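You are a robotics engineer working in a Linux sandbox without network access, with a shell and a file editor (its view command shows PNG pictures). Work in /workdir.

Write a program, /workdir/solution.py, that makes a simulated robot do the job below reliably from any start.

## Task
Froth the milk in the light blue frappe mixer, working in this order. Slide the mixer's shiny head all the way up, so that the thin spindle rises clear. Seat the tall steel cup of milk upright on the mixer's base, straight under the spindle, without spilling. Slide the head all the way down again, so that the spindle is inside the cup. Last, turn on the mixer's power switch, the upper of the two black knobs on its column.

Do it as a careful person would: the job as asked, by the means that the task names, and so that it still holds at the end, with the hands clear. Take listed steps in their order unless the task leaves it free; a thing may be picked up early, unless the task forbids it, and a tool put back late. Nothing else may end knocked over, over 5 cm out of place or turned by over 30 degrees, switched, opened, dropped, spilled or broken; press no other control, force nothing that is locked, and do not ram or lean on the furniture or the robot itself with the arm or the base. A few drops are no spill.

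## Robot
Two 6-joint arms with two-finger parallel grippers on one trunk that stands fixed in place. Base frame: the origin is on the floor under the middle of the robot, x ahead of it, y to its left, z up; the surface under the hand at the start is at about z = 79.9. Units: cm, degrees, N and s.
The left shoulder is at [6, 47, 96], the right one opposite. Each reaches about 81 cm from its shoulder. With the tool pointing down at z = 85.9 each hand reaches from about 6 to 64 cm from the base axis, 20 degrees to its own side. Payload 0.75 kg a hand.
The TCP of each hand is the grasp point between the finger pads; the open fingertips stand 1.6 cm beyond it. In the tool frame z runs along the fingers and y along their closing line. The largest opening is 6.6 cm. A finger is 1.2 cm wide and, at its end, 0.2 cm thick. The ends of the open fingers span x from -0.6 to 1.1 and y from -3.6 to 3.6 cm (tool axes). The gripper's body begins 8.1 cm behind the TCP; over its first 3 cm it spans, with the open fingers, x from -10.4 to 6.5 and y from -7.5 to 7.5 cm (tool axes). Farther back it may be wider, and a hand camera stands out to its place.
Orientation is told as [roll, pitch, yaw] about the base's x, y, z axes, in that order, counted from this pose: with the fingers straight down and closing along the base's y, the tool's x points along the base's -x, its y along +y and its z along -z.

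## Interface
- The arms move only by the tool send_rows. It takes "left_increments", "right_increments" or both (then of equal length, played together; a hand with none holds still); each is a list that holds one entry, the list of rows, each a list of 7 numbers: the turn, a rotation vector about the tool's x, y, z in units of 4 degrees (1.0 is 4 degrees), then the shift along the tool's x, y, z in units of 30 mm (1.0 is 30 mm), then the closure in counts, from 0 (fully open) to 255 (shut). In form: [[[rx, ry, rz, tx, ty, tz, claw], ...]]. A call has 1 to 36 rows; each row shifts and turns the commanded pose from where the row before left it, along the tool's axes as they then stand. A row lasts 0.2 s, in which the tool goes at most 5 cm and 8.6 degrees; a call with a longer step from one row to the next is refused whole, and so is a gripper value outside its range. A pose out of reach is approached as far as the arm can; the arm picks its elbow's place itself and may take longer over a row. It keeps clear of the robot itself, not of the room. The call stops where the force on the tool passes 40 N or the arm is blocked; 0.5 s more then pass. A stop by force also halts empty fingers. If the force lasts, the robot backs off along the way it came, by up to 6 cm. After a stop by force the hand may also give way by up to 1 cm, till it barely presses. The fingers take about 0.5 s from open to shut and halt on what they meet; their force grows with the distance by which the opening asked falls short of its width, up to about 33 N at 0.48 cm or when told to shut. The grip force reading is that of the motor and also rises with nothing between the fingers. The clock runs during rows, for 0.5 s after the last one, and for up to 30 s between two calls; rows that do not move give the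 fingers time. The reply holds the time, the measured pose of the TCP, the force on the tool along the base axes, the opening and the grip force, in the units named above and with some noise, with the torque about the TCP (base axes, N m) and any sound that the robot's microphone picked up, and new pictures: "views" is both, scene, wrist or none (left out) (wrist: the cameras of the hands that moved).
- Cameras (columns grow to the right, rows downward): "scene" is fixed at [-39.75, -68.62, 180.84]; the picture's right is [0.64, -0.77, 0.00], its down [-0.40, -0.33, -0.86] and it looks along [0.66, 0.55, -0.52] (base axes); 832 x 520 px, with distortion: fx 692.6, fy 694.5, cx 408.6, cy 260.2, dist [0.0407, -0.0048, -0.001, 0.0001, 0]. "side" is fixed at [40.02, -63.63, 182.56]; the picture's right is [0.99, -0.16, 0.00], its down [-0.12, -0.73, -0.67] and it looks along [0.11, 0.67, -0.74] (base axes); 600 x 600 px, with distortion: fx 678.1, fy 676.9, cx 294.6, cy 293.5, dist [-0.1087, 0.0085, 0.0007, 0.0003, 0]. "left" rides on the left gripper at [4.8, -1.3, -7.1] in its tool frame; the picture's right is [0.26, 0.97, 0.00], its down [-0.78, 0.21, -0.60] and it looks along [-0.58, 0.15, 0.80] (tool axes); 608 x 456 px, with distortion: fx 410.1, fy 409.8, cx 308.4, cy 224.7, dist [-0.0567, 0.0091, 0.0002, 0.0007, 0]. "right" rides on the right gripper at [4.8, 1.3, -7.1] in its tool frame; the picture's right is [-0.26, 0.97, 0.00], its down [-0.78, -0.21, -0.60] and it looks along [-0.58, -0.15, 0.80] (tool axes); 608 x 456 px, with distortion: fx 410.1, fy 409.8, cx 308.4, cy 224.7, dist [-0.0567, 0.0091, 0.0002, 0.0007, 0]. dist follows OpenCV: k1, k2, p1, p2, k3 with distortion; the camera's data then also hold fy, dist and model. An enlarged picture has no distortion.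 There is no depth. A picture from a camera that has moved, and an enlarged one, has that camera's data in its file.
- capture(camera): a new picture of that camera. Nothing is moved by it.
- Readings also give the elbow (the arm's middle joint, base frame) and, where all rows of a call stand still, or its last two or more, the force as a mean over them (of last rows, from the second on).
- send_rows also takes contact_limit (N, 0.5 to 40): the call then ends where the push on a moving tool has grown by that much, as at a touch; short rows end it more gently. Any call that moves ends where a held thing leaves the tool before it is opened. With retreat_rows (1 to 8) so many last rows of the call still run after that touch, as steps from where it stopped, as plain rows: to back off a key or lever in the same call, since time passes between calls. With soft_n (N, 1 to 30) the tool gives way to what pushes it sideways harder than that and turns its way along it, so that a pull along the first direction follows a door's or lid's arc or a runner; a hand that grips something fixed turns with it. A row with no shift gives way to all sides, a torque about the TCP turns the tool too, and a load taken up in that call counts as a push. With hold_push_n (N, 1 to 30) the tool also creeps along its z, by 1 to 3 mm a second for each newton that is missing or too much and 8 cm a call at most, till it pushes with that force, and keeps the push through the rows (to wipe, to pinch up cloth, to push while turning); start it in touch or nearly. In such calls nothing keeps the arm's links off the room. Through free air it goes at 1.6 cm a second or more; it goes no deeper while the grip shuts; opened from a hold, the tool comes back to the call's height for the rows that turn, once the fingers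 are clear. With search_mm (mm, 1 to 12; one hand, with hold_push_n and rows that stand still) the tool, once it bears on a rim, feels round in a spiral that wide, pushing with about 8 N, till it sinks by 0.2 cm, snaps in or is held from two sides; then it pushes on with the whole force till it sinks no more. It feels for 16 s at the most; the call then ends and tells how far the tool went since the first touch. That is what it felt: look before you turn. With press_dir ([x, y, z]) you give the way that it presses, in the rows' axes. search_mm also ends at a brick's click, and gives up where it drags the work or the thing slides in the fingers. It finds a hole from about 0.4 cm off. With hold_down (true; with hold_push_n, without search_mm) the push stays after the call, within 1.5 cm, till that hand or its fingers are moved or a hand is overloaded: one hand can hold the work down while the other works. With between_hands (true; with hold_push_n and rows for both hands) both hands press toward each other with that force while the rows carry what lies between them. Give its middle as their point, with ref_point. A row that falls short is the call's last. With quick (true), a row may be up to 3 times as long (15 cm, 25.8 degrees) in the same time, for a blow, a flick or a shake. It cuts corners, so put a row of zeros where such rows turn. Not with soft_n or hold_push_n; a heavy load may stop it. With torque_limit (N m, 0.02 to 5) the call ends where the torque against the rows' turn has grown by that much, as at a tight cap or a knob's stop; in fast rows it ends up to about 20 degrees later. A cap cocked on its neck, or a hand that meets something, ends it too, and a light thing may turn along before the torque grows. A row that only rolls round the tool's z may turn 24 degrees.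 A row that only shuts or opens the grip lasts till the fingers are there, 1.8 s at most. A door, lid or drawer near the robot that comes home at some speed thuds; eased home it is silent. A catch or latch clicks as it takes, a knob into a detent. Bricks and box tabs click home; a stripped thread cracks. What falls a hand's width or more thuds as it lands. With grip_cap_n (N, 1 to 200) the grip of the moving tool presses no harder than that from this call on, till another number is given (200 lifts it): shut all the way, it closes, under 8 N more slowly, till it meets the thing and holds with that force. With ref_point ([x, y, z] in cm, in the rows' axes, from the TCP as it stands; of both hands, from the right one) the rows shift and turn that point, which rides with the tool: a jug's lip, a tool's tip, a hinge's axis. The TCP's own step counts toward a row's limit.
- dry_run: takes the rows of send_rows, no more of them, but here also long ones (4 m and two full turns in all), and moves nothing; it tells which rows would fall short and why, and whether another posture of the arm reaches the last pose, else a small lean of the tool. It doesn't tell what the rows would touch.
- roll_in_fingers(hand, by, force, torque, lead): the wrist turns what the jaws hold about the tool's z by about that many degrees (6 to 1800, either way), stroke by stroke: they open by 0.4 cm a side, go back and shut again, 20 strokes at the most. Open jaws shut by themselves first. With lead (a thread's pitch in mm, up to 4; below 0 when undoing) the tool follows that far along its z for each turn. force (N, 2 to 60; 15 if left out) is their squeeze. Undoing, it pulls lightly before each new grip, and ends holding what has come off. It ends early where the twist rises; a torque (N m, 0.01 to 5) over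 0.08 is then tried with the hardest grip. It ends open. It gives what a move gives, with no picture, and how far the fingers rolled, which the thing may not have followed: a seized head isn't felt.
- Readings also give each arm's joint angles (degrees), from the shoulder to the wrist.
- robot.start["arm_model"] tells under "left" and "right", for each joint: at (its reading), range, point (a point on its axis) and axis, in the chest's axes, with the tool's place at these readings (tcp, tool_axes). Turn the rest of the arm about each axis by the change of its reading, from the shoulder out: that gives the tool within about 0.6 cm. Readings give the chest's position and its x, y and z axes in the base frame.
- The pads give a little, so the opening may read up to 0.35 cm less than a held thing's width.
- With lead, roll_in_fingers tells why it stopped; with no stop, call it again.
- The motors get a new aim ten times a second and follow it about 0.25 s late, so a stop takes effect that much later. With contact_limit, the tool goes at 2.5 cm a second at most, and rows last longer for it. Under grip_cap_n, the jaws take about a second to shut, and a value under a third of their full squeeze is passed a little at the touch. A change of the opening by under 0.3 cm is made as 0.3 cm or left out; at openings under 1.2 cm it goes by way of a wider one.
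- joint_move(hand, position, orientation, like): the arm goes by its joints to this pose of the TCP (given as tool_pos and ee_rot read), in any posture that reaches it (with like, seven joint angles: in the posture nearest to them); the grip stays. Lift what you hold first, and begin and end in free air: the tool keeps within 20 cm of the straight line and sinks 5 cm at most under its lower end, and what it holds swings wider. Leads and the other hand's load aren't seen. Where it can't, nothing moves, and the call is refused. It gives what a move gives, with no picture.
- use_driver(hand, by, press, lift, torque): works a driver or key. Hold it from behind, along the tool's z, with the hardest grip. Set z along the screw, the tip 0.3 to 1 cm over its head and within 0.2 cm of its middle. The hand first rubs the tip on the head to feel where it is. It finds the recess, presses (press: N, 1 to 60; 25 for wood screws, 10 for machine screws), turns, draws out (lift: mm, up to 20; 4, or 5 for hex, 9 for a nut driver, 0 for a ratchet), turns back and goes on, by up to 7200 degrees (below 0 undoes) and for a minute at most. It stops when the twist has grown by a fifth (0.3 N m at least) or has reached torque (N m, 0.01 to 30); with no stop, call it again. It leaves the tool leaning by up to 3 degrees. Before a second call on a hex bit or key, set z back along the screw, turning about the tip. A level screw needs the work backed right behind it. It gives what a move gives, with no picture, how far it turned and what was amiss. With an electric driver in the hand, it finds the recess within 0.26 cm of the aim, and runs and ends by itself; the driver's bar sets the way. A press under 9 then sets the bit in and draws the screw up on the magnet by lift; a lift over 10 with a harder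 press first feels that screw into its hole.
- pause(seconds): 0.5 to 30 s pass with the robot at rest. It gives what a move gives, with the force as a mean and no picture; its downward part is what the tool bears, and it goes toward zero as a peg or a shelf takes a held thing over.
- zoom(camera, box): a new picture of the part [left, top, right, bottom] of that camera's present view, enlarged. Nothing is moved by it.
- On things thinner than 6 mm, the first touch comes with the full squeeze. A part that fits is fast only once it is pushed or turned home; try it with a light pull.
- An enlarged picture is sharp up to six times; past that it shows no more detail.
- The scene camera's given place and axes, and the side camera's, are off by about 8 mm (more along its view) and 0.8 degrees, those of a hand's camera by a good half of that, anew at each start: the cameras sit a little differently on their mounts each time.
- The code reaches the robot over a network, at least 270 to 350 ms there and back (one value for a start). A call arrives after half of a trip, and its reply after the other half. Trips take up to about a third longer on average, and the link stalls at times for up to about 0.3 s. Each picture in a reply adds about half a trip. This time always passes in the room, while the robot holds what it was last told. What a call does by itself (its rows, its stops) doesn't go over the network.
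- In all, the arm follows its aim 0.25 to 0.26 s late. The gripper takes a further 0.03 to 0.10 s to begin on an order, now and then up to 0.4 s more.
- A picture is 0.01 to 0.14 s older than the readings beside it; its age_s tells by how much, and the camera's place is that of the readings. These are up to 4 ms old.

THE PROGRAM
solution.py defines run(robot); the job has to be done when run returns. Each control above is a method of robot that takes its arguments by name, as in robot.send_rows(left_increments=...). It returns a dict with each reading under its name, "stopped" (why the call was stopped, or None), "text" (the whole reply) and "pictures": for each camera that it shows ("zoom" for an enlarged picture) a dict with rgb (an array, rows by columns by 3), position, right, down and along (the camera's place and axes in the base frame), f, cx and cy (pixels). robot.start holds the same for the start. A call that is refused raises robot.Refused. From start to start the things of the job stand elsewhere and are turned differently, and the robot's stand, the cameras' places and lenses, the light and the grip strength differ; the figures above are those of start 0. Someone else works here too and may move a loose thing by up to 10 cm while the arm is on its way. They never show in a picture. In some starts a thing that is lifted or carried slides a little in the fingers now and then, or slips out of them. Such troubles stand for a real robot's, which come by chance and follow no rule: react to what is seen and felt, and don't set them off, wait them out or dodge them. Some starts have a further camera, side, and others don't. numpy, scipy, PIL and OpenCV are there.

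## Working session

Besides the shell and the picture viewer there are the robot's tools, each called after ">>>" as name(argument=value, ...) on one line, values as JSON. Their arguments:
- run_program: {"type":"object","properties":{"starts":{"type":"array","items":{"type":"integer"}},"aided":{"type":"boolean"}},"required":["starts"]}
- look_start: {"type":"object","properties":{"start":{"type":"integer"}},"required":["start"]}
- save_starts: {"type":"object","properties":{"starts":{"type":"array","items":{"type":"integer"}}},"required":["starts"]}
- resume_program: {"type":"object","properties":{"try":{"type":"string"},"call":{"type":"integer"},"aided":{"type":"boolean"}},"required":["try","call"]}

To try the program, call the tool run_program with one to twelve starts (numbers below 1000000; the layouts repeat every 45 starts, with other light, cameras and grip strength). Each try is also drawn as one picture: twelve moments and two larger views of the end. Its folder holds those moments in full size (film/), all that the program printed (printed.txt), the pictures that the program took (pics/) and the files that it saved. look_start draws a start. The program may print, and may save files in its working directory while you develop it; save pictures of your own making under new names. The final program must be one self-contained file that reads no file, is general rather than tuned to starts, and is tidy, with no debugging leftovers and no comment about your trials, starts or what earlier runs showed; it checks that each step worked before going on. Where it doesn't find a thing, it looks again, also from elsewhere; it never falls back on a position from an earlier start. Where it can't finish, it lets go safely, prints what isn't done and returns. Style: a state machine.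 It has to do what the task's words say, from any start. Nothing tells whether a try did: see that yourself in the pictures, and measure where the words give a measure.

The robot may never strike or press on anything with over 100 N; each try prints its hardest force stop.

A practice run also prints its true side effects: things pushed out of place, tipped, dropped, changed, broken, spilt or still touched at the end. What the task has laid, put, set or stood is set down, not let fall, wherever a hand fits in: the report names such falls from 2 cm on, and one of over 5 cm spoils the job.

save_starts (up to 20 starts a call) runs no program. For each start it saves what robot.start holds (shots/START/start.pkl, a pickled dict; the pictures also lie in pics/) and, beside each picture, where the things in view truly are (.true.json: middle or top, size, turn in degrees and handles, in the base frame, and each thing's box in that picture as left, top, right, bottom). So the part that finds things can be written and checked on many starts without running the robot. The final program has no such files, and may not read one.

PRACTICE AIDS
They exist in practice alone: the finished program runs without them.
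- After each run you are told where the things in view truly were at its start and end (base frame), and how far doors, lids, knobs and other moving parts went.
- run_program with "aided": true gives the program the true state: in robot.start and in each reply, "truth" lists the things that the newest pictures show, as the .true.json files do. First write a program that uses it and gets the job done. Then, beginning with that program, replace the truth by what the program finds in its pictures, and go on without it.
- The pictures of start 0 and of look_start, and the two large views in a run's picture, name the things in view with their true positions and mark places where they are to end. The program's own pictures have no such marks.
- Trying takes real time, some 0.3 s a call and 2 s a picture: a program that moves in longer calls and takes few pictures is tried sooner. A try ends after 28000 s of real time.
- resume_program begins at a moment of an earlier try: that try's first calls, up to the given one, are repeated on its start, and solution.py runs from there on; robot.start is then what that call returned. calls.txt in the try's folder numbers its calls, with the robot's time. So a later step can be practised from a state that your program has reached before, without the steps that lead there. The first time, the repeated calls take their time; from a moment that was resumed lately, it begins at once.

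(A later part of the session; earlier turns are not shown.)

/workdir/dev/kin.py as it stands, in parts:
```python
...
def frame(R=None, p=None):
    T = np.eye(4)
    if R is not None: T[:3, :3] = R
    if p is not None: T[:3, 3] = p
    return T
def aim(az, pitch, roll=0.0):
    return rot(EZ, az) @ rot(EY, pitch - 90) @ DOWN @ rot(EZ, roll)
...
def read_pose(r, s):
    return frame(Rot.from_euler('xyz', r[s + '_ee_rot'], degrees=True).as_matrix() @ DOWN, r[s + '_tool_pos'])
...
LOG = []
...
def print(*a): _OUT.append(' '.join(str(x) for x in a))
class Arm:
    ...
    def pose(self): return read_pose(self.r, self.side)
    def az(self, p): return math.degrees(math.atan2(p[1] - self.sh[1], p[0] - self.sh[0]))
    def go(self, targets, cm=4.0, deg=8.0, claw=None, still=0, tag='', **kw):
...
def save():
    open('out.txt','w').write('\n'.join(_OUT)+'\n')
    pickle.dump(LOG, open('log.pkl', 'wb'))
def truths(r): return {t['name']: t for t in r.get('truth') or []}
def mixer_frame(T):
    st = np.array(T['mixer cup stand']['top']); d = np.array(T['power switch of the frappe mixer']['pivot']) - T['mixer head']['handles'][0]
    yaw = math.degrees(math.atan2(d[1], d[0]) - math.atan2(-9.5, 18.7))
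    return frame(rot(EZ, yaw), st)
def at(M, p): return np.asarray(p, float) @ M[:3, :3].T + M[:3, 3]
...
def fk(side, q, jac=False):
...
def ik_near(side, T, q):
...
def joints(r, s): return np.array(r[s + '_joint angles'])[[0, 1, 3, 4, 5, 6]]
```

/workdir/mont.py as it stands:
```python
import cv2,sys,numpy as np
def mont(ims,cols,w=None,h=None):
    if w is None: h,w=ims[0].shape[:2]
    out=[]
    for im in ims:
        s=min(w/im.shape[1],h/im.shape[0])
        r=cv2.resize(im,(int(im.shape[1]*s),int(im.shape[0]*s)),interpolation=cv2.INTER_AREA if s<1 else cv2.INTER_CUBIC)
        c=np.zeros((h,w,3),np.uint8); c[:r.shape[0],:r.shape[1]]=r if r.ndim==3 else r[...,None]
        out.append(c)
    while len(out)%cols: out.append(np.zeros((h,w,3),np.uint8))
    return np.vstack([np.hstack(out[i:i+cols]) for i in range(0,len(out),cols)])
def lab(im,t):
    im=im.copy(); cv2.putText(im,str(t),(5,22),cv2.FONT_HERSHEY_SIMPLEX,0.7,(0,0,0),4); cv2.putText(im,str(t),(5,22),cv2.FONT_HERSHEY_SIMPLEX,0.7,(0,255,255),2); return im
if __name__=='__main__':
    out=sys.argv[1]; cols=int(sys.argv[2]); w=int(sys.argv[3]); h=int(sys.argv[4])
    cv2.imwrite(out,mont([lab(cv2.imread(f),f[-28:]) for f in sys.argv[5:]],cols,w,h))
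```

```bash
cd /workdir && for d in $(ls -d runs/*/ | tail -2); do echo $d; cut -c1-260 $d/out.txt; done
```

```text
runs/007_start11/
look0 r t 2.3 pos [ 34.1  -24.75 108.26] err [-0.09 -0.26  0.46] [-0.3 -0.2 -0.3] F [0.3, -0.2, 6.1] w 6.61 0.0 q [ 39 -27 123  -1  39   0] H 12.0 
pre15 r t 5.9 pos [ 40.48 -15.93 108.03] err [-0.07  0.14  0.23] [-0.3 -0.1  0.2] F [0.7, -1.7, 5.1] w 6.61 0.1 q [  52   -4  132 -145   43   63] H 12.0 
at r t 8.3 pos [ 53.37  -8.81 107.56] err [-0.35  0.08 -0.24] [-0.8  0.2  0.1] F [-11.5, -10.1, -0.6] w 6.61 0.0 q [  44   19  101 -151   32   64] H 12.0 
shut r t 10.1 pos [ 53.46  -8.85 107.58] err [-0.26  0.04 -0.22] [-0.6  0.2  0.1] F [-12.1, -8.5, -0.3] w 0.98 23.5 q [  44   19  101 -151   32   65] H 12.0 
push15 r t 12.1 pos [ 53.69  -8.66 107.57] err [-0.03  0.23 -0.23] [-2.1  2.6 -0. ] F [-14.9, -9.2, -12.5] w 0.91 23.7 q [  44   18   99 -146   28   60] H 12.0 
["right joints allow a turn about the tool's z of: [110.0, -230.0]"]
push20 r t 14.5 pos [ 53.92  -8.46 107.51] err [0. 0. 0.] [0. 0. 0.] F [-7.2, -2.8, 2.7] w 0.84 24.0 q [  44   18   97 -140   24   54] H 12.0 stopped in row 5 (right hand): the force on the tool passed its limit at 40 N (the reading
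["right joints allow a turn about the tool's z of: [120.0, -230.0]", 'stops so far: 1, the hardest at 40 N', 'stopped in row 5 (right hand): the force on the tool passed its limit at 40 N (the readings are from after the stop); the commanded pose is now the me
push25 r t 16.5 pos [ 53.91  -8.49 107.51] err [-0.01 -0.03  0.  ] [-1.9  2.3 -0.1] F [-25.6, -15.8, -15.8] w 0.88 24.4 q [  44   18   96 -132   21   46] H 12.0 
["right joints allow a turn about the tool's z of: [130.0, -220.0]", 'stops so far: 1, the hardest at 40 N']
push30 r t 18.2 pos [ 53.9   -8.5  107.49] err [0. 0. 0.] [0. 0. 0.] F [-6.9, -3.1, 2.9] w 0.91 24.2 q [  44   18   96 -128   20   42] H 12.0 stopped in row 4 (right hand): the force on the tool passed its limit at 43 N (the reading
["right joints allow a turn about the tool's z of: [130.0, -220.0]", 'stops so far: 2, the hardest at 43 N', 'stopped in row 4 (right hand): the force on the tool passed its limit at 43 N (the readings are from after the stop); the commanded pose is now the me
push30 r t 20.2 pos [ 53.92  -8.53 107.54] err [ 0.02 -0.03  0.05] [-1.9  2.1 -0.3] F [-22.8, -13.6, -11.6] w 0.94 23.8 q [  44   17   94 -115   17   28] H 12.0 
["right joints allow a turn about the tool's z of: [150.0, -200.0]", 'stops so far: 2, the hardest at 43 N']
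push30 r t 22.1 pos [ 53.97  -8.53 107.59] err [0. 0. 0.] [0. 0. 0.] F [-6.0, -3.0, 1.0] w 0.98 24.2 q [  44   17   93 -103   16   16] H 12.0 stopped in row 5 (right hand): the force on the tool passed its limit at 42 N (the reading
["right joints allow a turn about the tool's z of: [160.0, -190.0]", 'stops so far: 3, the hardest at 43 N', 'stopped in row 5 (right hand): the force on the tool passed its limit at 42 N (the readings are from after the stop); the commanded pose is now the me
open r t 23.5 pos [ 53.37  -8.64 106.1 ] err [0. 0. 0.] [0. 0. 0.] F [-5.3, -5.2, 0.0] w 4.06 0.1 q [  44   17   94 -103   16   19] H 12.0 stopped in row 1 (right hand): the force on the tool passed its limit at 60 N (the reading
runs/007_start13/
look0 r t 2.1 pos [ 38.2  -31.55 108.08] err [-0.02 -0.39  0.28] [-0.1 -0.  -0.3] F [2.1, 0.5, 7.5] w 6.61 0.0 q [ 26 -27 123   0  39   0] H 12.0 
pre15 r t 5.5 pos [ 46.26 -24.19 108.24] err [0.   0.13 0.44] [-0.  -0.   0.1] F [2.7, 2.8, 8.5] w 6.61 0.0 q [  39   -5  132 -145   43   63] H 12.0 
at r t 8.0 pos [ 60.35 -19.92 107.47] err [-0.31  0.22 -0.33] [-0.6  0.5  0.2] F [-15.9, -6.5, -1.4] w 6.61 0.1 q [  31   18  101 -151   32   65] H 12.0 
shut r t 9.8 pos [ 60.48 -19.87 108.05] err [-0.18  0.27  0.25] [-0.5 -0.4  0. ] F [-8.9, -5.0, 2.2] w 1.37 30.0 q [  31   18  101 -151   33   64] H 12.0 
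push15 r t 11.8 pos [ 60.71 -19.79 108.02] err [0.05 0.35 0.22] [-1.6  2.4 -0.1] F [-13.4, -6.8, -11.5] w 1.29 29.7 q [  31   18   99 -146   28   59] H 12.0 
["right joints allow a turn about the tool's z of: [110.0, -230.0]"]
push20 r t 13.8 pos [ 61.04 -19.72 107.95] err [0.38 0.42 0.15] [-3.   5.4 -0. ] F [-25.9, -11.7, -22.8] w 1.1 29.6 q [  31   18   97 -140   24   52] H 12.0 
["right joints allow a turn about the tool's z of: [120.0, -230.0]"]
push25 r t 15.6 pos [ 61.19 -19.74 107.94] err [0. 0. 0.] [0. 0. 0.] F [-3.3, -2.3, 2.3] w 1.06 30.1 q [  31   18   96 -136   22   49] H 11.99 stopped in row 4 (right hand): the force on the tool passed its limit at 40 N (the reading
["right joints allow a turn about the tool's z of: [120.0, -220.0]", 'stops so far: 1, the hardest at 40 N', 'stopped in row 4 (right hand): the force on the tool passed its limit at 40 N (the readings are from after the stop); the commanded pose is now the me
push30 r t 17.6 pos [ 61.25 -19.78 107.88] err [ 0.06 -0.04 -0.06] [-0.8  2.7 -0.3] F [-20.2, -8.0, -14.2] w 1.06 29.4 q [  31   17   95 -127   19   40] H 12.0 
["right joints allow a turn about the tool's z of: [130.0, -210.0]", 'stops so far: 1, the hardest at 40 N']
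push30 r t 19.8 pos [ 61.35 -19.85 107.81] err [0. 0. 0.] [0. 0. 0.] F [-3.7, -2.3, 3.0] w 1.06 30.4 q [  31   17   93 -115   16   28] H 12.0 stopped in row 5 (right hand): the force on the tool passed its limit at 40 N (the reading
["right joints allow a turn about the tool's z of: [150.0, -200.0]", 'stops so far: 2, the hardest at 40 N', 'stopped in row 5 (right hand): the force on the tool passed its limit at 40 N (the readings are from after the stop); the commanded pose is now the me
push30 r t 21.8 pos [ 61.38 -19.89 107.65] err [ 0.03 -0.04 -0.16] [-0.9  2.9 -0.6] F [-18.5, -8.4, -11.9] w 1.06 30.2 q [ 31  17  92 -98  16  12] H 12.0 
["right joints allow a turn about the tool's z of: [160.0, -180.0]", 'stops so far: 2, the hardest at 40 N']
open r t 23.8 pos [ 61.5  -19.69 108.76] err [0.15 0.16 0.95] [-1.7  1.5  0.1] F [-1.5, 1.1, -6.3] w 6.57 0.0 q [ 31  17  90 -97  15   9] H 12.0 
```

```bash
cd /workdir && python3 mont.py v/a.jpg 3 608 456 $(ls runs/007_start11/pics/*right*.png | sed -n '3p;6p;10p') $(ls runs/007_start13/pics/*right*.png | sed -n '3p;10p')  $(ls runs/007_start11/pics/*scene*.png | tail -1); cat runs/007_start11/calls.txt | cut -c1-250 | tail -4; tail -1 runs/007_start11/out.txt; python3 -c "
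import pickle
L=pickle.load(open('runs/007_start11/log.pkl','rb')); print(L[-1]['r']['text'][-600:])"
```

```text
8 18.2 s send_rows
9 20.2 s send_rows
10 22.1 s send_rows
11 23.5 s send_rows
open r t 23.5 pos [ 53.37  -8.64 106.1 ] err [0. 0. 0.] [0. 0. 0.] F [-5.3, -5.2, 0.0] w 4.06 0.1 q [  44   17   94 -103   16   19] H 12.0 stopped in row 1 (right hand): the force on the tool passed its limit at 60 N (the reading
, 0.0]
right_mean force: [-14.54, -8.91, -2.05]
right_ft_torque: [-0.01, 0.02, 0.08]
right_grip_width: 4.06
right_grip_force: 0.1
right_joint angles: [44.1, 17.1, 0.0, 94.4, -103.1, 16.3, 18.7]
right_elbow: [16.41, -36.89, 122.89]
right joints allow a turn about the tool's z of: [160.0, -190.0]
chest position: [0.01, 0.02, 96.01]
chest axes: [[1.0, 0.0001, 0.0], [-0.0001, 1.0, 0.0], [0.0, 0.0, 1.0]]
stops so far: 4, the hardest at 60 N
stopped in row 1 (right hand): the force on the tool passed its limit at 60 N (the readings are from after the stop); the commanded pose is now the measured one
```

View /workdir/v/a.jpg

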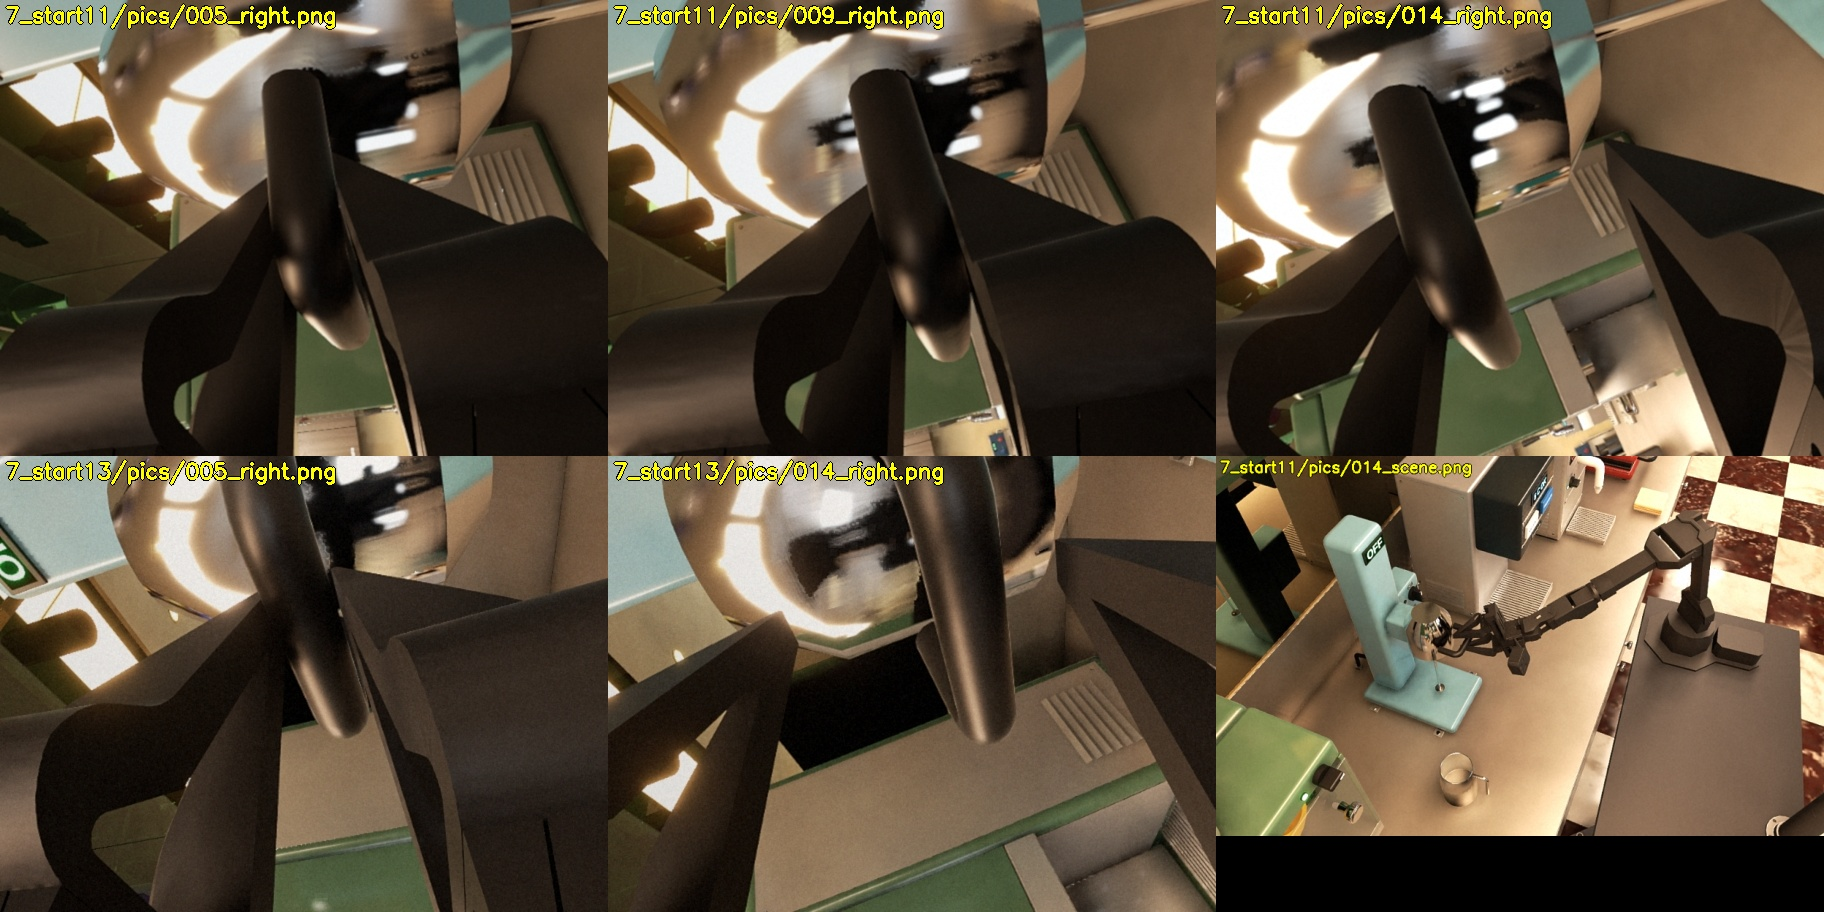

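```bash
cd /workdir && cat > dev/e4.py <<'E'
def run(robot):
    np.set_printoptions(suppress=True, linewidth=200)
    T = truths(robot.start); M = mixer_frame(T)
    LOG.append(dict(tag='start', r=robot.start, M=M))
    h = at(M, [-9.5, 0, 24])
    a = Arm(robot, 'right' if h[1] < 8 else 'left'); az = a.az(h)
    try:
        R = aim(az, 45, 0); a.go(frame(R, h - 25 * aim(az, 0)[:, 2]), views='wrist', tag='look0')
        R = aim(az - 10, 0, -90)
        a.go(frame(R, h - 12 * R[:, 2]), tag='pre15')
        a.go(frame(R, h + [0, 0, 1.5]), cm=2, tag='at')
        rad = aim(az, 0)[:, 2]
        for i in range(1, 22):
            f = np.array(a.r[a.side + '_contact_force'])
            p = a.cmd[:3, 3] + [0, 0, 1] + rad * (f @ rad) * 0.02
            a.go(frame(R, p), cm=0.5, still=2, tag='up%d' % i, views='wrist')
            if a.r['stopped']: break
            if i in (7, 10, 13):
                a.go([], still=20, tag='wait', views='wrist')
        a.go(frame(R, a.pose[:3, 3] - [0, 0, 2.5]), tag='relax')
        for i in range(1, 12):
            f = np.array(a.r[a.side + '_contact_force'])
            p = a.cmd[:3, 3] - [0, 0, 1]
            a.go(frame(R, p), cm=0.5, still=2, tag='dn%d' % i, views='wrist')
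            if a.r['stopped']: break
    finally:
        save()
E
cat dev/kin.py dev/e4.py > solution.py
```

```text
(no output)
```

>>> run_program(starts=[13,18], aided=true)

```text
start 13: the program ran to its end; ended at 64 s after 29 calls; force stops 0; side effects: frappe head is still touched; picture: runs/008_start13/film.png
truly, at the start (base frame, cm): mixer head middle [70.3, -19.0, 107.7], slid to 12.0 (shut 0.0, open 12.0); tall mixer cup middle [47.3, 3.5, 86.5], turned 27.0 degrees; mixer cup stand top [69.3, -19.1, 83.8], turned -83.0 degrees; power switch of the frappe mixer middle [79.2, -27.5, 106.3], turned to 0.0 degrees (shut 0.0, open 90.0); juicer cover middle [51.3, 34.9, 118.2], turned to 0.0 degrees (shut 0.0, open 95.0); left squeezing drum middle [60.4, 43.3, 119.8], turned to -0.0 degrees (shut 0.0, open 360.0); white-lidded ginseng canister middle [29.4, 62.8, 89.0], turned -83.0 degrees; juicer start key middle [51.6, 32.2, 132.8], slid to -0.0 (shut 0.0, open 0.4); still water key middle [62.7, -53.1, 115.3], slid to -0.0 (shut 0.0, open 0.4); mixer rinse key middle [47.4, 76.5, 104.0], slid to -0.0 (shut 0.0, open 0.4); right squeezing drum middle [62.0, 29.4, 119.8], turned to -0.0 degrees (shut 0.0, open 360.0); peel drawer middle [56.4, 45.9, 89.3], slid to 0.0 (shut 0.0, open 11.0); sparkling water key middle [63.9, -63.0, 115.3], slid to -0.0 (shut 0.0, open 0.4); power switch of the orange juicer middle [52.2, 21.2, 132.8], turned to 90.0 degrees (shut 0.0, open 90.0); powder door middle [47.6, 85.0, 123.9], turned to 0.0 degrees (shut 0.0, open 95.0)
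truly, at the end (base frame, cm): mixer head middle [70.3, -19.0, 107.7], slid to 12.0 (shut 0.0, open 12.0); tall mixer cup middle [47.3, 3.5, 86.5], turned 27.0 degrees; mixer cup stand top [69.3, -19.1, 83.8], turned -83.0 degrees; power switch of the frappe mixer middle [79.2, -27.5, 106.3], turned to 0.0 degrees (shut 0.0, open 90.0); mixer spindle middle [69.3, -19.1, 91.7], turned to 0.0 degrees (shut 0.0, open 360.0); mixer speed knob middle [79.1, -27.0, 99.3], turned to 0.0 degrees (shut 0.0, open 90.0); juicer cover middle [51.3, 34.9, 118.2], turned to 0.0 degrees (shut 0.0, open 95.0); left squeezing drum middle [60.4, 43.3, 119.8], turned to -0.0 degrees (shut 0.0, open 360.0); white-lidded ginseng canister middle [29.4, 62.8, 89.0], turned -83.0 degrees; juicer start key middle [51.6, 32.2, 132.8], slid to -0.0 (shut 0.0, open 0.4); still water key middle [62.7, -53.1, 115.3], slid to -0.0 (shut 0.0, open 0.4); mixer rinse key middle [47.4, 76.5, 104.0], slid to -0.0 (shut 0.0, open 0.4); right squeezing drum middle [62.0, 29.4, 119.8], turned to -0.0 degrees (shut 0.0, open 360.0); peel drawer middle [56.4, 45.9, 89.3], slid to 0.0 (shut 0.0, open 11.0); power switch of the orange juicer middle [52.2, 21.2, 132.8], turned to 90.0 degrees (shut 0.0, open 90.0); powder door middle [47.6, 85.0, 123.9], turned to 0.0 degrees (shut 0.0, open 95.0)
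truly, parts that move: mixer head slides from 0 (shut) to 120 (open) mm: 120 at the start, 119.4 to 120 on the way, 120 at the end; power switch of the frappe mixer turns from 0 (shut) to 90 (open) degrees: 0 at the start, 0 to 0 on the way, 0 at the end; juicer cover turns from 0 (shut) to 95 (open) degrees: 0 at the start, 0 to 0 on the way, 0 at the end; left squeezing drum turns from 0 (shut) to 360 (open) degrees: -0 at the start, -0 to -0 on the way, -0 at the end; juicer start key slides from 0 (shut) to 4 (open) mm: -0 at the start, -0 to -0 on the way, -0 at the end; still water key slides from 0 (shut) to 4 (open) mm: -0 at the start, -0 to -0 on the way, -0 at the end; mixer rinse key slides from 0 (shut) to 4 (open) mm: -0 at the start, -0 to -0 on the way, -0 at the end; right squeezing drum turns from 0 (shut) to 360 (open) degrees: -0 at the start, -0 to -0 on the way, -0 at the end

start 18: the program ran to its end; ended at 51 s after 25 calls; force stops 2, the hardest at 40 N; side effects: frappe head is still touched; picture: runs/008_start18/film.png
truly, at the start (base frame, cm): mixer head middle [67.5, 35.8, 106.3], slid to 12.0 (shut 0.0, open 12.0); tall mixer cup middle [68.6, 52.6, 85.1], turned 135.0 degrees; mixer cup stand top [66.5, 35.7, 82.4], turned -83.0 degrees; power switch of the frappe mixer middle [76.5, 27.3, 104.9], turned to 0.0 degrees (shut 0.0, open 90.0); power switch of the orange juicer middle [49.3, 75.9, 131.4], turned to 90.0 degrees (shut 0.0, open 90.0); cream key middle [68.5, -51.2, 107.9], slid to -0.0 (shut 0.0, open 0.4); power switch of the cream whipper middle [66.3, -38.4, 99.4], turned to 90.0 degrees (shut 0.0, open 90.0); ham and cheese sandwich middle [47.7, -67.3, 80.9]
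truly, at the end (base frame, cm): mixer head middle [67.5, 35.8, 106.3], slid to 12.0 (shut 0.0, open 12.0); tall mixer cup middle [68.6, 52.6, 85.1], turned 135.0 degrees; mixer cup stand top [66.5, 35.7, 82.4], turned -83.0 degrees; power switch of the frappe mixer middle [76.5, 27.3, 104.9], turned to 0.0 degrees (shut 0.0, open 90.0); mixer spindle middle [66.5, 35.7, 90.3], turned to 0.0 degrees (shut 0.0, open 360.0); mixer speed knob middle [76.4, 27.8, 97.9], turned to 0.0 degrees (shut 0.0, open 90.0); still water key middle [60.1, 1.7, 113.9], slid to -0.0 (shut 0.0, open 0.4); cream key middle [68.5, -51.2, 107.9], slid to -0.0 (shut 0.0, open 0.4); power switch of the cream whipper middle [66.3, -38.4, 99.4], turned to 90.0 degrees (shut 0.0, open 90.0); sparkling water key middle [61.3, -8.2, 113.9], slid to -0.0 (shut 0.0, open 0.4); ham and cheese sandwich middle [47.7, -67.3, 80.9]
truly, parts that move: mixer head slides from 0 (shut) to 120 (open) mm: 120 at the start, 119.6 to 120 on the way, 120 at the end; power switch of the frappe mixer turns from 0 (shut) to 90 (open) degrees: 0 at the start, 0 to 0 on the way, 0 at the end; power switch of the orange juicer turns from 0 (shut) to 90 (open) degrees: 90 at the start, 90 to 90 on the way, 90 at the end; cream key slides from 0 (shut) to 4 (open) mm: -0 at the start, -0 to -0 on the way, -0 at the end; power switch of the cream whipper turns from 0 (shut) to 90 (open) degrees: 90 at the start, 90 to 90 on the way, 90 at the end; mixer spindle turns from 0 (shut) to 360 (open) degrees: 0 at the start, 0 to 0 on the way, 0 at the end; mixer speed knob turns from 0 (shut) to 90 (open) degrees: 0 at the start, 0 to 0 on the way, 0 at the end; still water key slides from 0 (shut) to 4 (open) mm: -0 at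 the start, -0 to -0 on the way, -0 at the end
```

```bash
cd /workdir && for d in $(ls -d runs/*/ | tail -2); do echo $d; cut -c1-200 $d/out.txt | sed 's/ w 6.* q / q /; s/  */ /g'; done
```

```text
runs/008_start13/
look0 r t 2.1 pos [ 37.51 -31.74 107.84] err [ 0.03 -0.38 0.04] [-0.2 0.3 -0.5] F [5.6, 1.5, 7.2] q [ 26 -28 124 0 39 0] H 12.0 
pre15 r t 5.6 pos [ 48.25 -23.58 107.88] err [-0.11 0.05 0.08] [-0.1 0.2 0.2] F [-3.7, -2.2, 5.1] q [ 37 -1 129 -148 42 65] H 12.0 
at r t 7.8 pos [ 59.41 -20.13 108.82] err [-0.46 0.1 -0.48] [-0.5 0.1 -0. ] F [-15.7, -6.8, -2.2] q [ 32 16 103 -150 32 63] H 12.0 
up1 r t 9.7 pos [ 59.58 -20.14 108.45] err [ 0.02 0.25 -1.85] [-1.2 1.4 -0. ] F [-5.7, -2.4, -7.1] q [ 32 16 102 -148 30 62] H 12.0 
up2 r t 11.7 pos [ 59.62 -20.11 108.7 ] err [ 0.17 0.33 -2.6 ] [-1.6 1.9 0.1] F [-1.7, -0.2, -10.7] q [ 32 16 102 -147 29 60] H 12.0 
up3 r t 13.8 pos [ 59.67 -20.14 109.77] err [ 0.25 0.32 -2.53] [-1.6 1.9 -0. ] F [-2.0, 0.3, -10.2] q [ 32 15 101 -145 27 58] H 12.0 
up4 r t 15.8 pos [ 59.75 -20.11 110.66] err [ 0.36 0.36 -2.64] [-1.7 1.9 -0.1] F [-1.4, -1.3, -10.5] q [ 32 14 100 -143 26 56] H 12.0 
up5 r t 17.8 pos [ 59.8 -20.11 110.67] err [ 0.44 0.38 -3.63] [-2. 3. -0.2] F [-1.3, 0.7, -14.1] q [ 32 14 99 -141 25 53] H 12.0 
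up6 r t 19.8 pos [ 59.89 -20.07 110.67] err [ 0.55 0.42 -4.63] [-2.6 4. 0. ] F [-5.6, -2.0, -17.7] q [ 32 14 98 -138 23 50] H 12.0 
up7 r t 21.9 pos [ 60. -20.07 110.68] err [ 0.76 0.48 -5.62] [-3. 4.9 -0.1] F [-5.7, -1.3, -21.1] q [ 32 14 98 -135 22 47] H 12.0 
wait r t 26.9 pos [ 60. -20.07 110.69] err [ 0.76 0.48 -5.61] [-3. 4.9 -0.1] F [-5.9, -2.1, -21.8] q [ 32 14 98 -135 22 47] H 11.99 
up8 r t 28.9 pos [ 60.07 -20.04 110.67] err [ 0.94 0.56 -6.63] [-3.4 5.8 -0. ] F [-5.6, -0.2, -23.3] q [ 31 14 97 -132 21 44] H 11.99 
up9 r t 31.0 pos [ 60.18 -20. 110.69] err [ 1.14 0.65 -7.61] [-3.7 6.9 -0.1] F [-11.6, -3.0, -28.6] q [ 31 14 96 -128 19 40] H 11.98 
up10 r t 33.0 pos [ 60.24 -20. 110.65] err [ 1.41 0.75 -8.65] [-4. 7.8 -0. ] F [-5.3, -0.5, -30.2] q [ 31 14 96 -124 18 36] H 11.98 
wait r t 38.0 pos [ 60.25 -19.99 110.67] err [ 1.42 0.76 -8.63] [-4. 7.8 -0. ] F [-6.1, 0.7, -30.3] q [ 31 14 96 -124 18 36] H 11.96 
up11 r t 40.0 pos [ 60.3 -20. 110.66] err [ 1.57 0.8 -9.64] [-4.3 8.5 -0.2] F [-7.7, -1.1, -33.8] q [ 31 14 95 -121 18 33] H 11.95 
up12 r t 42.0 pos [ 60.39 -20.09 110.71] err [0. 0. 0.] [0. 0. 0.] F [-2.8, -0.1, 0.8] q [ 31 14 94 -115 17 27] H 11.94 stopped in row 5 (right hand): the arm was blocked (hand on 
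relax r t 43.4 pos [ 60.28 -20.12 109.3 ] err [-0.11 -0.03 1.09] [ 0. -0.5 -0. ] F [3.9, 3.0, 6.4] q [ 31 17 101 -150 31 64] H 11.95 
dn1 r t 45.0 pos [ 60.23 -20.05 108.15] err [-0.16 0.04 0.94] [ 0. -0.8 0.2] F [3.2, 2.6, 7.5] q [ 31 18 102 -153 34 66] H 11.95 
dn2 r t 46.8 pos [ 60.29 -20.07 107.22] err [-0.1 0.02 1.01] [ 0. -0.8 0.1] F [3.5, 2.6, 6.9] q [ 31 19 102 -154 35 67] H 11.95 
dn3 r t 48.7 pos [ 60.42 -20. 106.09] err [0.03 0.09 0.88] [-0.1 -0.9 0.1] F [3.3, 2.3, 6.9] q [ 31 20 102 -155 36 68] H 11.95 
dn4 r t 50.5 pos [ 60.38 -20.06 105.52] err [-0.01 0.03 1.31] [ 0.1 -1.3 -0. ] F [-0.2, -0.2, 8.6] q [ 31 21 103 -155 38 70] H 11.95 
dn5 r t 52.3 pos [ 60.43 -20.05 105.5 ] err [0.04 0.04 2.29] [ 0.3 -2.6 -0.1] F [9.4, 5.2, 12.3] q [ 31 22 103 -156 40 70] H 11.95 
dn6 r t 54.2 pos [ 60.52 -20.04 105.46] err [0.13 0.05 3.25] [ 0.4 -3.6 -0. ] F [9.3, 4.5, 15.4] q [ 31 22 103 -158 41 71] H 12.0 
dn7 r t 56.0 pos [ 60.57 -20.03 105.46] err [0.18 0.06 4.25] [ 0.7 -4.7 0. ] F [16.1, 7.4, 20.2] q [ 31 23 103 -158 43 72] H 12.0 
dn8 r t 57.8 pos [ 60.57 -20.03 105.45] err [0.18 0.06 5.24] [ 0.9 -5.8 0.1] F [11.7, 5.1, 25.7] q [ 31 23 103 -159 44 72] H 12.0 
dn9 r t 59.6 pos [ 60.6 -20.03 105.46] err [0.21 0.06 6.25] [ 1.1 -7. 0. ] F [16.2, 7.3, 30.1] q [ 31 24 103 -160 46 73] H 12.0 
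dn10 r t 61.4 pos [ 60.51 -20.08 105.45] err [0.12 0.01 7.24] [ 1.6 -8.1 0. ] F [14.2, 6.6, 33.2] q [ 31 24 104 -161 48 74] H 12.0 
dn11 r t 63.2 pos [ 60.5 -20.08 105.44] err [0.11 0.01 8.23] [ 1.9 -9.1 -0.1] F [7.7, 1.7, 37.6] q [ 31 25 104 -161 50 74] H 12.0 
runs/008_start18/
look0 l t 1.9 pos [ 32.83 40.55 106.38] err [ 0.05 0.07 -0.02] [0.2 0.8 0.1] F [9.5, 0.9, 6.4] q [ 14 -43 136 0 44 0] H 12.0 
pre15 l t 5.5 pos [ 46.11 39.5 106.76] err [0.03 0.11 0.36] [ 0.2 -0.4 0.1] F [1.7, 1.8, 5.3] q [ -1 -12 144 145 48 -65] H 12.0 
at l t 7.7 pos [ 56.77 34.73 107.59] err [-0.3 0.16 -0.31] [0.2 0.4 0.2] F [-13.2, 3.1, -0.4] q [ 8 5 121 154 39 -69] H 12.0 
up1 l t 9.6 pos [ 56.94 34.71 107.28] err [ 0.14 0.08 -1.62] [0.5 1.6 0.3] F [-3.5, 0.9, -8.7] q [ 8 5 121 153 37 -68] H 12.0 
up2 l t 11.6 pos [ 56.93 34.74 108.04] err [ 0.2 0.09 -1.86] [0.5 2. 0.3] F [-0.6, 2.3, -10.2] q [ 8 4 120 152 35 -67] H 12.0 
up3 l t 13.5 pos [ 56.96 34.73 108.81] err [ 0.25 0.08 -2.09] [0.6 2.3 0.3] F [-0.7, 1.1, -11.5] q [ 8 3 119 150 34 -65] H 12.0 
up4 l t 15.5 pos [ 57.05 34.68 108.83] err [ 0.36 0.02 -3.07] [0.8 3.4 0.2] F [0.0, 1.1, -15.4] q [ 8 3 118 148 32 -63] H 12.0 
up5 l t 17.5 pos [ 57.12 34.64 108.87] err [ 0.43 -0.02 -4.03] [1.1 4.5 0.3] F [0.8, 1.6, -20.5] q [ 8 3 118 147 30 -61] H 12.0 
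up6 l t 19.5 pos [ 57.28 34.63 108.89] err [ 0.58 -0.03 -5.01] [1.4 5.7 0.3] F [-3.4, 1.3, -25.3] q [ 8 2 117 145 28 -59] H 12.0 
up7 l t 21.5 pos [ 57.36 34.61 108.92] err [ 0.73 -0.06 -5.98] [1.5 7. 0.3] F [-3.3, 3.5, -28.7] q [ 8 2 116 142 26 -56] H 11.99 
wait l t 26.5 pos [ 57.35 34.61 108.94] err [ 0.72 -0.06 -5.96] [1.5 7. 0.3] F [-2.7, 3.0, -27.9] q [ 8 2 116 142 26 -56] H 11.98 
up8 l t 28.5 pos [ 57.5 34.56 108.95] err [ 0.94 -0.13 -6.95] [1.9 8. 0.3] F [-1.5, 2.5, -32.9] q [ 8 2 116 140 25 -53] H 11.97 
up9 l t 30.4 pos [ 57.65 34.55 109. ] err [ 1.13 -0.15 -7.9 ] [2. 9.1 0.3] F [-3.7, 3.9, -39.0] q [ 8 2 115 137 23 -50] H 11.97 
up10 l t 32.0 pos [ 57.73 34.58 108.96] err [0. 0. 0.] [0. 0. 0.] F [2.0, -0.4, 2.8] q [ 8 2 114 136 22 -49] H 11.96 stopped in row 3 (left hand): the force on the tool passed its limit
relax l t 33.4 pos [ 57.72 34.38 107.38] err [-0.01 -0.2 0.92] [ 0. -0.7 -0.4] F [2.7, -2.2, 6.5] q [ 8 7 119 154 40 -69] H 11.96 
dn1 l t 35.0 pos [ 57.76 34.43 106.31] err [ 0.03 -0.15 0.85] [-0.2 -0.7 -0.3] F [3.3, -1.8, 5.5] q [ 8 9 120 155 42 -71] H 11.96 
dn2 l t 36.8 pos [ 57.75 34.43 105.26] err [ 0.02 -0.15 0.8 ] [-0.2 -0.7 -0.3] F [2.1, -1.7, 7.1] q [ 8 10 121 156 44 -72] H 11.96 
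dn3 l t 38.6 pos [ 57.74 34.44 104.28] err [ 0.01 -0.14 0.82] [-0.2 -0.7 -0.3] F [1.3, -0.9, 6.8] q [ 8 11 121 157 46 -73] H 11.96 
dn4 l t 40.4 pos [ 57.8 34.41 103.62] err [ 0.07 -0.17 1.16] [-0.4 -1. -0.3] F [3.1, -0.6, 7.7] q [ 8 12 122 157 47 -74] H 11.97 
dn5 l t 42.2 pos [ 57.87 34.42 103.57] err [ 0.14 -0.16 2.11] [-0.9 -2.3 -0.3] F [3.6, -0.8, 12.6] q [ 8 13 122 158 50 -75] H 11.97 
dn6 l t 44.0 pos [ 57.93 34.41 103.5 ] err [ 0.2 -0.17 3.04] [-1.4 -3.4 -0.4] F [8.1, -2.6, 17.9] q [ 8 14 122 159 52 -75] H 12.0 
dn7 l t 45.8 pos [ 57.98 34.4 103.47] err [ 0.25 -0.18 4.01] [-1.9 -4.7 -0.4] F [6.8, -2.3, 23.4] q [ 8 15 122 159 54 -76] H 12.0 
dn8 l t 47.5 pos [ 58.02 34.38 103.43] err [ 0.29 -0.2 4.97] [-2.2 -5.9 -0.2] F [3.6, -2.4, 29.2] q [ 8 16 122 160 56 -77] H 12.0 
dn9 l t 49.3 pos [ 58.04 34.39 103.4 ] err [ 0.31 -0.19 5.94] [-2.4 -7.1 -0.3] F [0.4, -1.5, 35.2] q [ 8 16 122 161 57 -78] H 12.0 
dn10 l t 51.1 pos [ 58.02 34.36 103.47] err [0. 0. 0.] [0. 0. 0.] F [-2.7, 0.7, 3.0] q [ 8 17 122 161 59 -78] H 12.0 stopped in row 4 (left hand): the force on the tool passed its limit 
```

```bash
cd /workdir && cat > an2.py <<'E'
import sys; sys.path.insert(0,'dev')
from kin import *
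from builtins import print
np.set_printoptions(suppress=True,linewidth=200,precision=2)
L=pickle.load(open(sys.argv[1]+'/log.pkl','rb'))
q0=None
for e in L[1:]:
    s=e['side']; r=e['r']; q=joints(r,s); P=read_pose(r,s)
    J=fk(s,q,True)
    F=r.get(s+'_mean force',r[s+'_contact_force'])
    tau=J.T@np.r_[F,r[s+'_ft_torque']]
    if q0 is not None and e['tag'] in sys.argv[2:]: print(e['tag'],'moved',q-q0,'tau',tau,'lever',J[2,[1,2,3,4]],'H',truths(r).get('mixer head',{}).get('now'), (r['stopped'] or '')[28:200])
    q0=q
E
python3 an2.py runs/008_start13 up3 up4 up6 up8 up11 up12 dn1 dn3 dn11; python3 an2.py runs/008_start18 up2 up3 up9 dn2 dn9;  python3 an2.py runs/006_start13 up4 up5 up6 up7 up8 up9 up10 up11 up12
```

```text
up3 moved [ 0.  -0.9 -1.   2.  -1.6 -2.3] tau [ 0.37  5.48  4.66  0.37 -1.4  -0.05] lever [-0.6  -0.46 -0.05  0.17] H 12.0 
up4 moved [ 0.  -0.5 -1.   2.  -1.2 -2.1] tau [ 0.43  5.57  4.69  0.35 -1.4  -0.1 ] lever [-0.6  -0.47 -0.05  0.17] H 12.0 
up6 moved [-0.1 -0.1 -0.7  2.4 -1.6 -2.8] tau [ 0.41  9.65  9.08  0.79 -2.58 -0.14] lever [-0.6  -0.47 -0.05  0.16] H 12.0 
up8 moved [-0.1  0.  -0.6  2.4 -1.2 -2.6] tau [ 0.89 14.33 12.34  1.13 -3.52 -0.14] lever [-0.6  -0.47 -0.05  0.14] H 11.99 
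up11 moved [ 0.   0.  -0.6  3.9 -0.7 -3.9] tau [ 1.2  19.8  17.04  1.67 -3.85 -0.11] lever [-0.6  -0.47 -0.05  0.11] H 11.95 
up12 moved [ 0.   0.  -0.7  5.5 -0.7 -5.4] tau [ 1.24 21.09 19.11  2.05 -3.52  0.04] lever [-0.61 -0.47 -0.05  0.1 ] H 11.94 ): the arm was blocked (hand on something outside); the commanded pose is now the measured one
dn1 moved [ 0.   1.1  1.  -2.4  2.1  2.4] tau [ 0.44 -3.16 -3.32 -0.29  0.68  0.11] lever [-0.6  -0.45 -0.04  0.18] H 11.95 
dn3 moved [ 0.   1.3  0.3 -1.   1.5  1.1] tau [ 0.67 -3.28 -3.46 -0.4   0.69  0.07] lever [-0.61 -0.45 -0.04  0.19] H 11.95 
dn11 moved [ 0.   0.5  0.  -0.3  1.7  0.5] tau [ -0.44 -21.42 -16.52  -1.68   6.12  -0.3 ] lever [-0.61 -0.43 -0.04  0.19] H 12.0 
up2 moved [ 0.  -1.  -0.7 -1.2 -1.8  1.5] tau [-0.36  4.87  4.38 -0.32 -1.58  0.05] lever [-0.52 -0.44  0.05  0.18] H 12.0 
up3 moved [ 0.  -0.9 -0.8 -1.3 -1.6  1.7] tau [-0.47  5.34  4.63 -0.32 -1.71  0.07] lever [-0.52 -0.45  0.05  0.18] H 12.0 
up9 moved [ 0.   0.  -0.8 -2.6 -1.4  3. ] tau [-0.99 19.64 18.16 -1.63 -5.96  0.22] lever [-0.53 -0.46  0.05  0.16] H 11.97 
dn2 moved [ 0.   1.3  0.6  0.8  1.7 -1.2] tau [-0.08 -3.1  -3.27  0.33  0.91 -0.01] lever [-0.53 -0.42  0.04  0.19] H 11.96 
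dn9 moved [ 0.   0.7  0.   0.5  1.9 -0.8] tau [  0.77 -17.7  -12.8    1.05   6.02   0.14] lever [-0.53 -0.39  0.04  0.19] H 12.0 
up4 moved [ 0.   0.  -0.7  4.4  0.9 -4.5] tau [-1.48 11.03  8.8   0.69  1.99 -0.08] lever [-0.61 -0.47 -0.05 -0.1 ] H 11.99 
up5 moved [ 0.   0.  -0.8  4.1  1.  -4. ] tau [-1.67 13.4  11.24  0.94  2.83 -0.07] lever [-0.61 -0.47 -0.05 -0.11] H 11.85 
up6 moved [ 0.2  0.1 -1.3  3.7  1.8 -3.6] tau [-1.75 14.23 13.23  1.2   3.72 -0.02] lever [-0.61 -0.47 -0.05 -0.11] H 11.38 
up7 moved [ 0.   0.  -1.   3.1  1.2 -3.1] tau [-1.18 16.47 13.38  1.28  3.54  0.01] lever [-0.61 -0.47 -0.05 -0.12] H 11.15 
up8 moved [ 0.   0.  -1.3  3.3  1.5 -3.3] tau [-0.52 16.98 14.83  1.5   4.14  0.02] lever [-0.61 -0.47 -0.05 -0.13] H 10.66 
up9 moved [ 0.   0.  -1.6  2.8  1.9 -2.9] tau [-0.39 17.12 15.93  1.69  4.86  0.06] lever [-0.61 -0.47 -0.05 -0.13] H 9.99 
up10 moved [ 0.   0.  -1.3  2.4  1.4 -2.5] tau [ 0.01 18.11 16.07  1.76  4.89  0.08] lever [-0.61 -0.47 -0.05 -0.14] H 9.49 
up11 moved [ 0.   0.  -1.5  2.1  1.6 -2.2] tau [ 0.23 19.09 16.56  1.88  5.07  0.12] lever [-0.61 -0.47 -0.05 -0.14] H 8.91 
up12 moved [ 0.   0.1 -1.3  1.4  1.5 -1.5] tau [ 0.43 19.9  15.49  1.84  4.32  0.13] lever [-0.61 -0.47 -0.05 -0.14] H 8.33 
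```

```bash
cd /workdir && python3 an1.py runs/008_start13 | cut -d k -f1 | egrep '^(up[3468] |up1[01]|dn[1358] |dn11)'; python3 an1.py runs/008_start18 | cut -d k -f1 | egrep '^(up[23579] |dn[2379] )'
```

```text
up3 dq [-0.22 -2.   -0.67 -0.19 -0.38  0.47] tau [ 0.55  5.51  4.57  0.34 -1.43 -0.05] 
up4 dq [-0.24 -2.22 -0.56 -0.26 -0.54  0.6 ] tau [-0.5   5.7   4.83  0.47 -1.27 -0.1 ] 
up6 dq [-0.1  -3.27 -1.47 -0.22 -0.03  0.37] tau [ 0.2   9.66  8.96  0.8  -2.53 -0.14] 
up8 dq [ 0.01 -4.69 -2.12  0.18 -0.05 -0.33] tau [ 1.02 13.33 11.65  1.05 -3.33 -0.14] 
up10 dq [ 0.14 -6.13 -2.64 -0.03  0.19 -0.63] tau [ 0.71 17.71 15.1   1.5  -3.7  -0.09] 
up11 dq [ 0.15 -6.66 -3.3   0.71 -0.07 -1.56] tau [ 1.05 19.54 17.12  1.69 -3.82 -0.11] 
dn1 dq [-0.08  0.83  0.14  0.07  0.17  0.39] tau [ 0.64 -3.61 -3.58 -0.34  0.79  0.11] 
dn3 dq [-0.05  0.51  0.53 -0.07  0.21  0.62] tau [ 0.49 -3.36 -3.3  -0.35  0.72  0.07] 
dn5 dq [-0.06  1.39  0.9  -0.03 -0.41  1.01] tau [ 0.44 -5.89 -6.61 -0.78  1.52 -0.03] 
dn8 dq [ 0.17  3.41  1.87  0.82 -0.55  1.52] tau [ -0.19 -13.49 -12.25  -1.29   3.67  -0.21] 
dn11 dq [ 0.16  5.81  2.08  0.95 -1.54  2.05] tau [ -0.98 -21.2  -16.31  -1.53   6.1   -0.3 ] 
up2 dq [ 0.04 -1.53 -0.66 -0.46  0.01  0.67] tau [-1.02  4.88  4.33 -0.19 -1.68  0.05] 
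up3 dq [ 0.03 -1.69 -0.72 -0.43  0.1   0.61] tau [-0.38  5.57  4.95 -0.36 -1.8   0.07] 
up5 dq [-0.09 -3.05 -1.47 -0.38  0.4   0.75] tau [-0.78 10.55  8.88 -0.69 -3.44  0.12] 
up7 dq [-0.13 -4.44 -2.08  0.05  0.86  0.31] tau [-1.21 14.53 13.59 -1.11 -4.87  0.2 ] 
up9 dq [-0.23 -5.9  -2.72  0.07  1.    0.44] tau [-1.31 19.96 18.43 -1.6  -6.15  0.22] 
dn2 dq [-0.07  0.62  0.48  0.5   0.27 -0.57] tau [ 0.56 -3.16 -3.03  0.15  0.98 -0.01] 
dn3 dq [-0.05  0.7   0.43  0.5   0.29 -0.57] tau [ 0.25 -3.15 -2.76  0.22  0.97  0.02] 
dn7 dq [-0.04  2.86  1.57  0.16 -0.91 -1.16] tau [  0.27 -11.39 -10.18   1.03   3.85   0.12] 
dn9 dq [-0.16  4.57  1.9  -0.29 -1.27 -0.95] tau [  0.67 -17.97 -13.14   1.11   6.11   0.14] 
```

```bash
cd /workdir && cat > dev/e5.py <<'E'
def run(robot):
    np.set_printoptions(suppress=True, linewidth=200)
    T = truths(robot.start); M = mixer_frame(T)
    LOG.append(dict(tag='start', r=robot.start, M=M))
    h = at(M, [-9.2, 0, 24])
    a = Arm(robot, 'right' if h[1] < 8 else 'left'); az = a.az(h)
    try:
        R = aim(az, 45, 0); a.go(frame(R, h - 25 * aim(az, 0)[:, 2]), views='wrist', tag='look0')
        p0 = 15
        R = aim(az - 10, p0, -90)
        a.go(frame(R, h - 12 * R[:, 2]), tag='pre15')
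        a.go(frame(R, h), cm=2, tag='at')
        a.go([], claw=255, still=3, tag='shut', views='wrist')
        q = joints(a.r, a.side); q1 = q[1]; pit = p0
        for i in range(1, 12):
            p = h + [0, 0, 1.5 * i]
            for _ in range(200):
                q = ik_near(a.side, frame(aim(az - 10, pit, -90), p), q)
                if q[1] > q1 - 2: break
                pit += 0.3
            a.go(frame(aim(az - 10, pit, -90), p), cm=0.5, still=2, tag='up%d p%.0f' % (i, pit), views='wrist')
            if a.r['stopped']: break
        R = a.pose[:3, :3]
        a.go(a.pose, tag='relax')
        for i in range(1, 9):
            p = a.cmd[:3, 3] - [0, 0, 2]
            a.go(frame(R, p), cm=0.5, still=2, tag='dn%d' % i, views='wrist')
            if a.r['stopped']: break
    finally:
        save()
E
cat dev/kin.py dev/e5.py > solution.py
```

```text
(no output)
```

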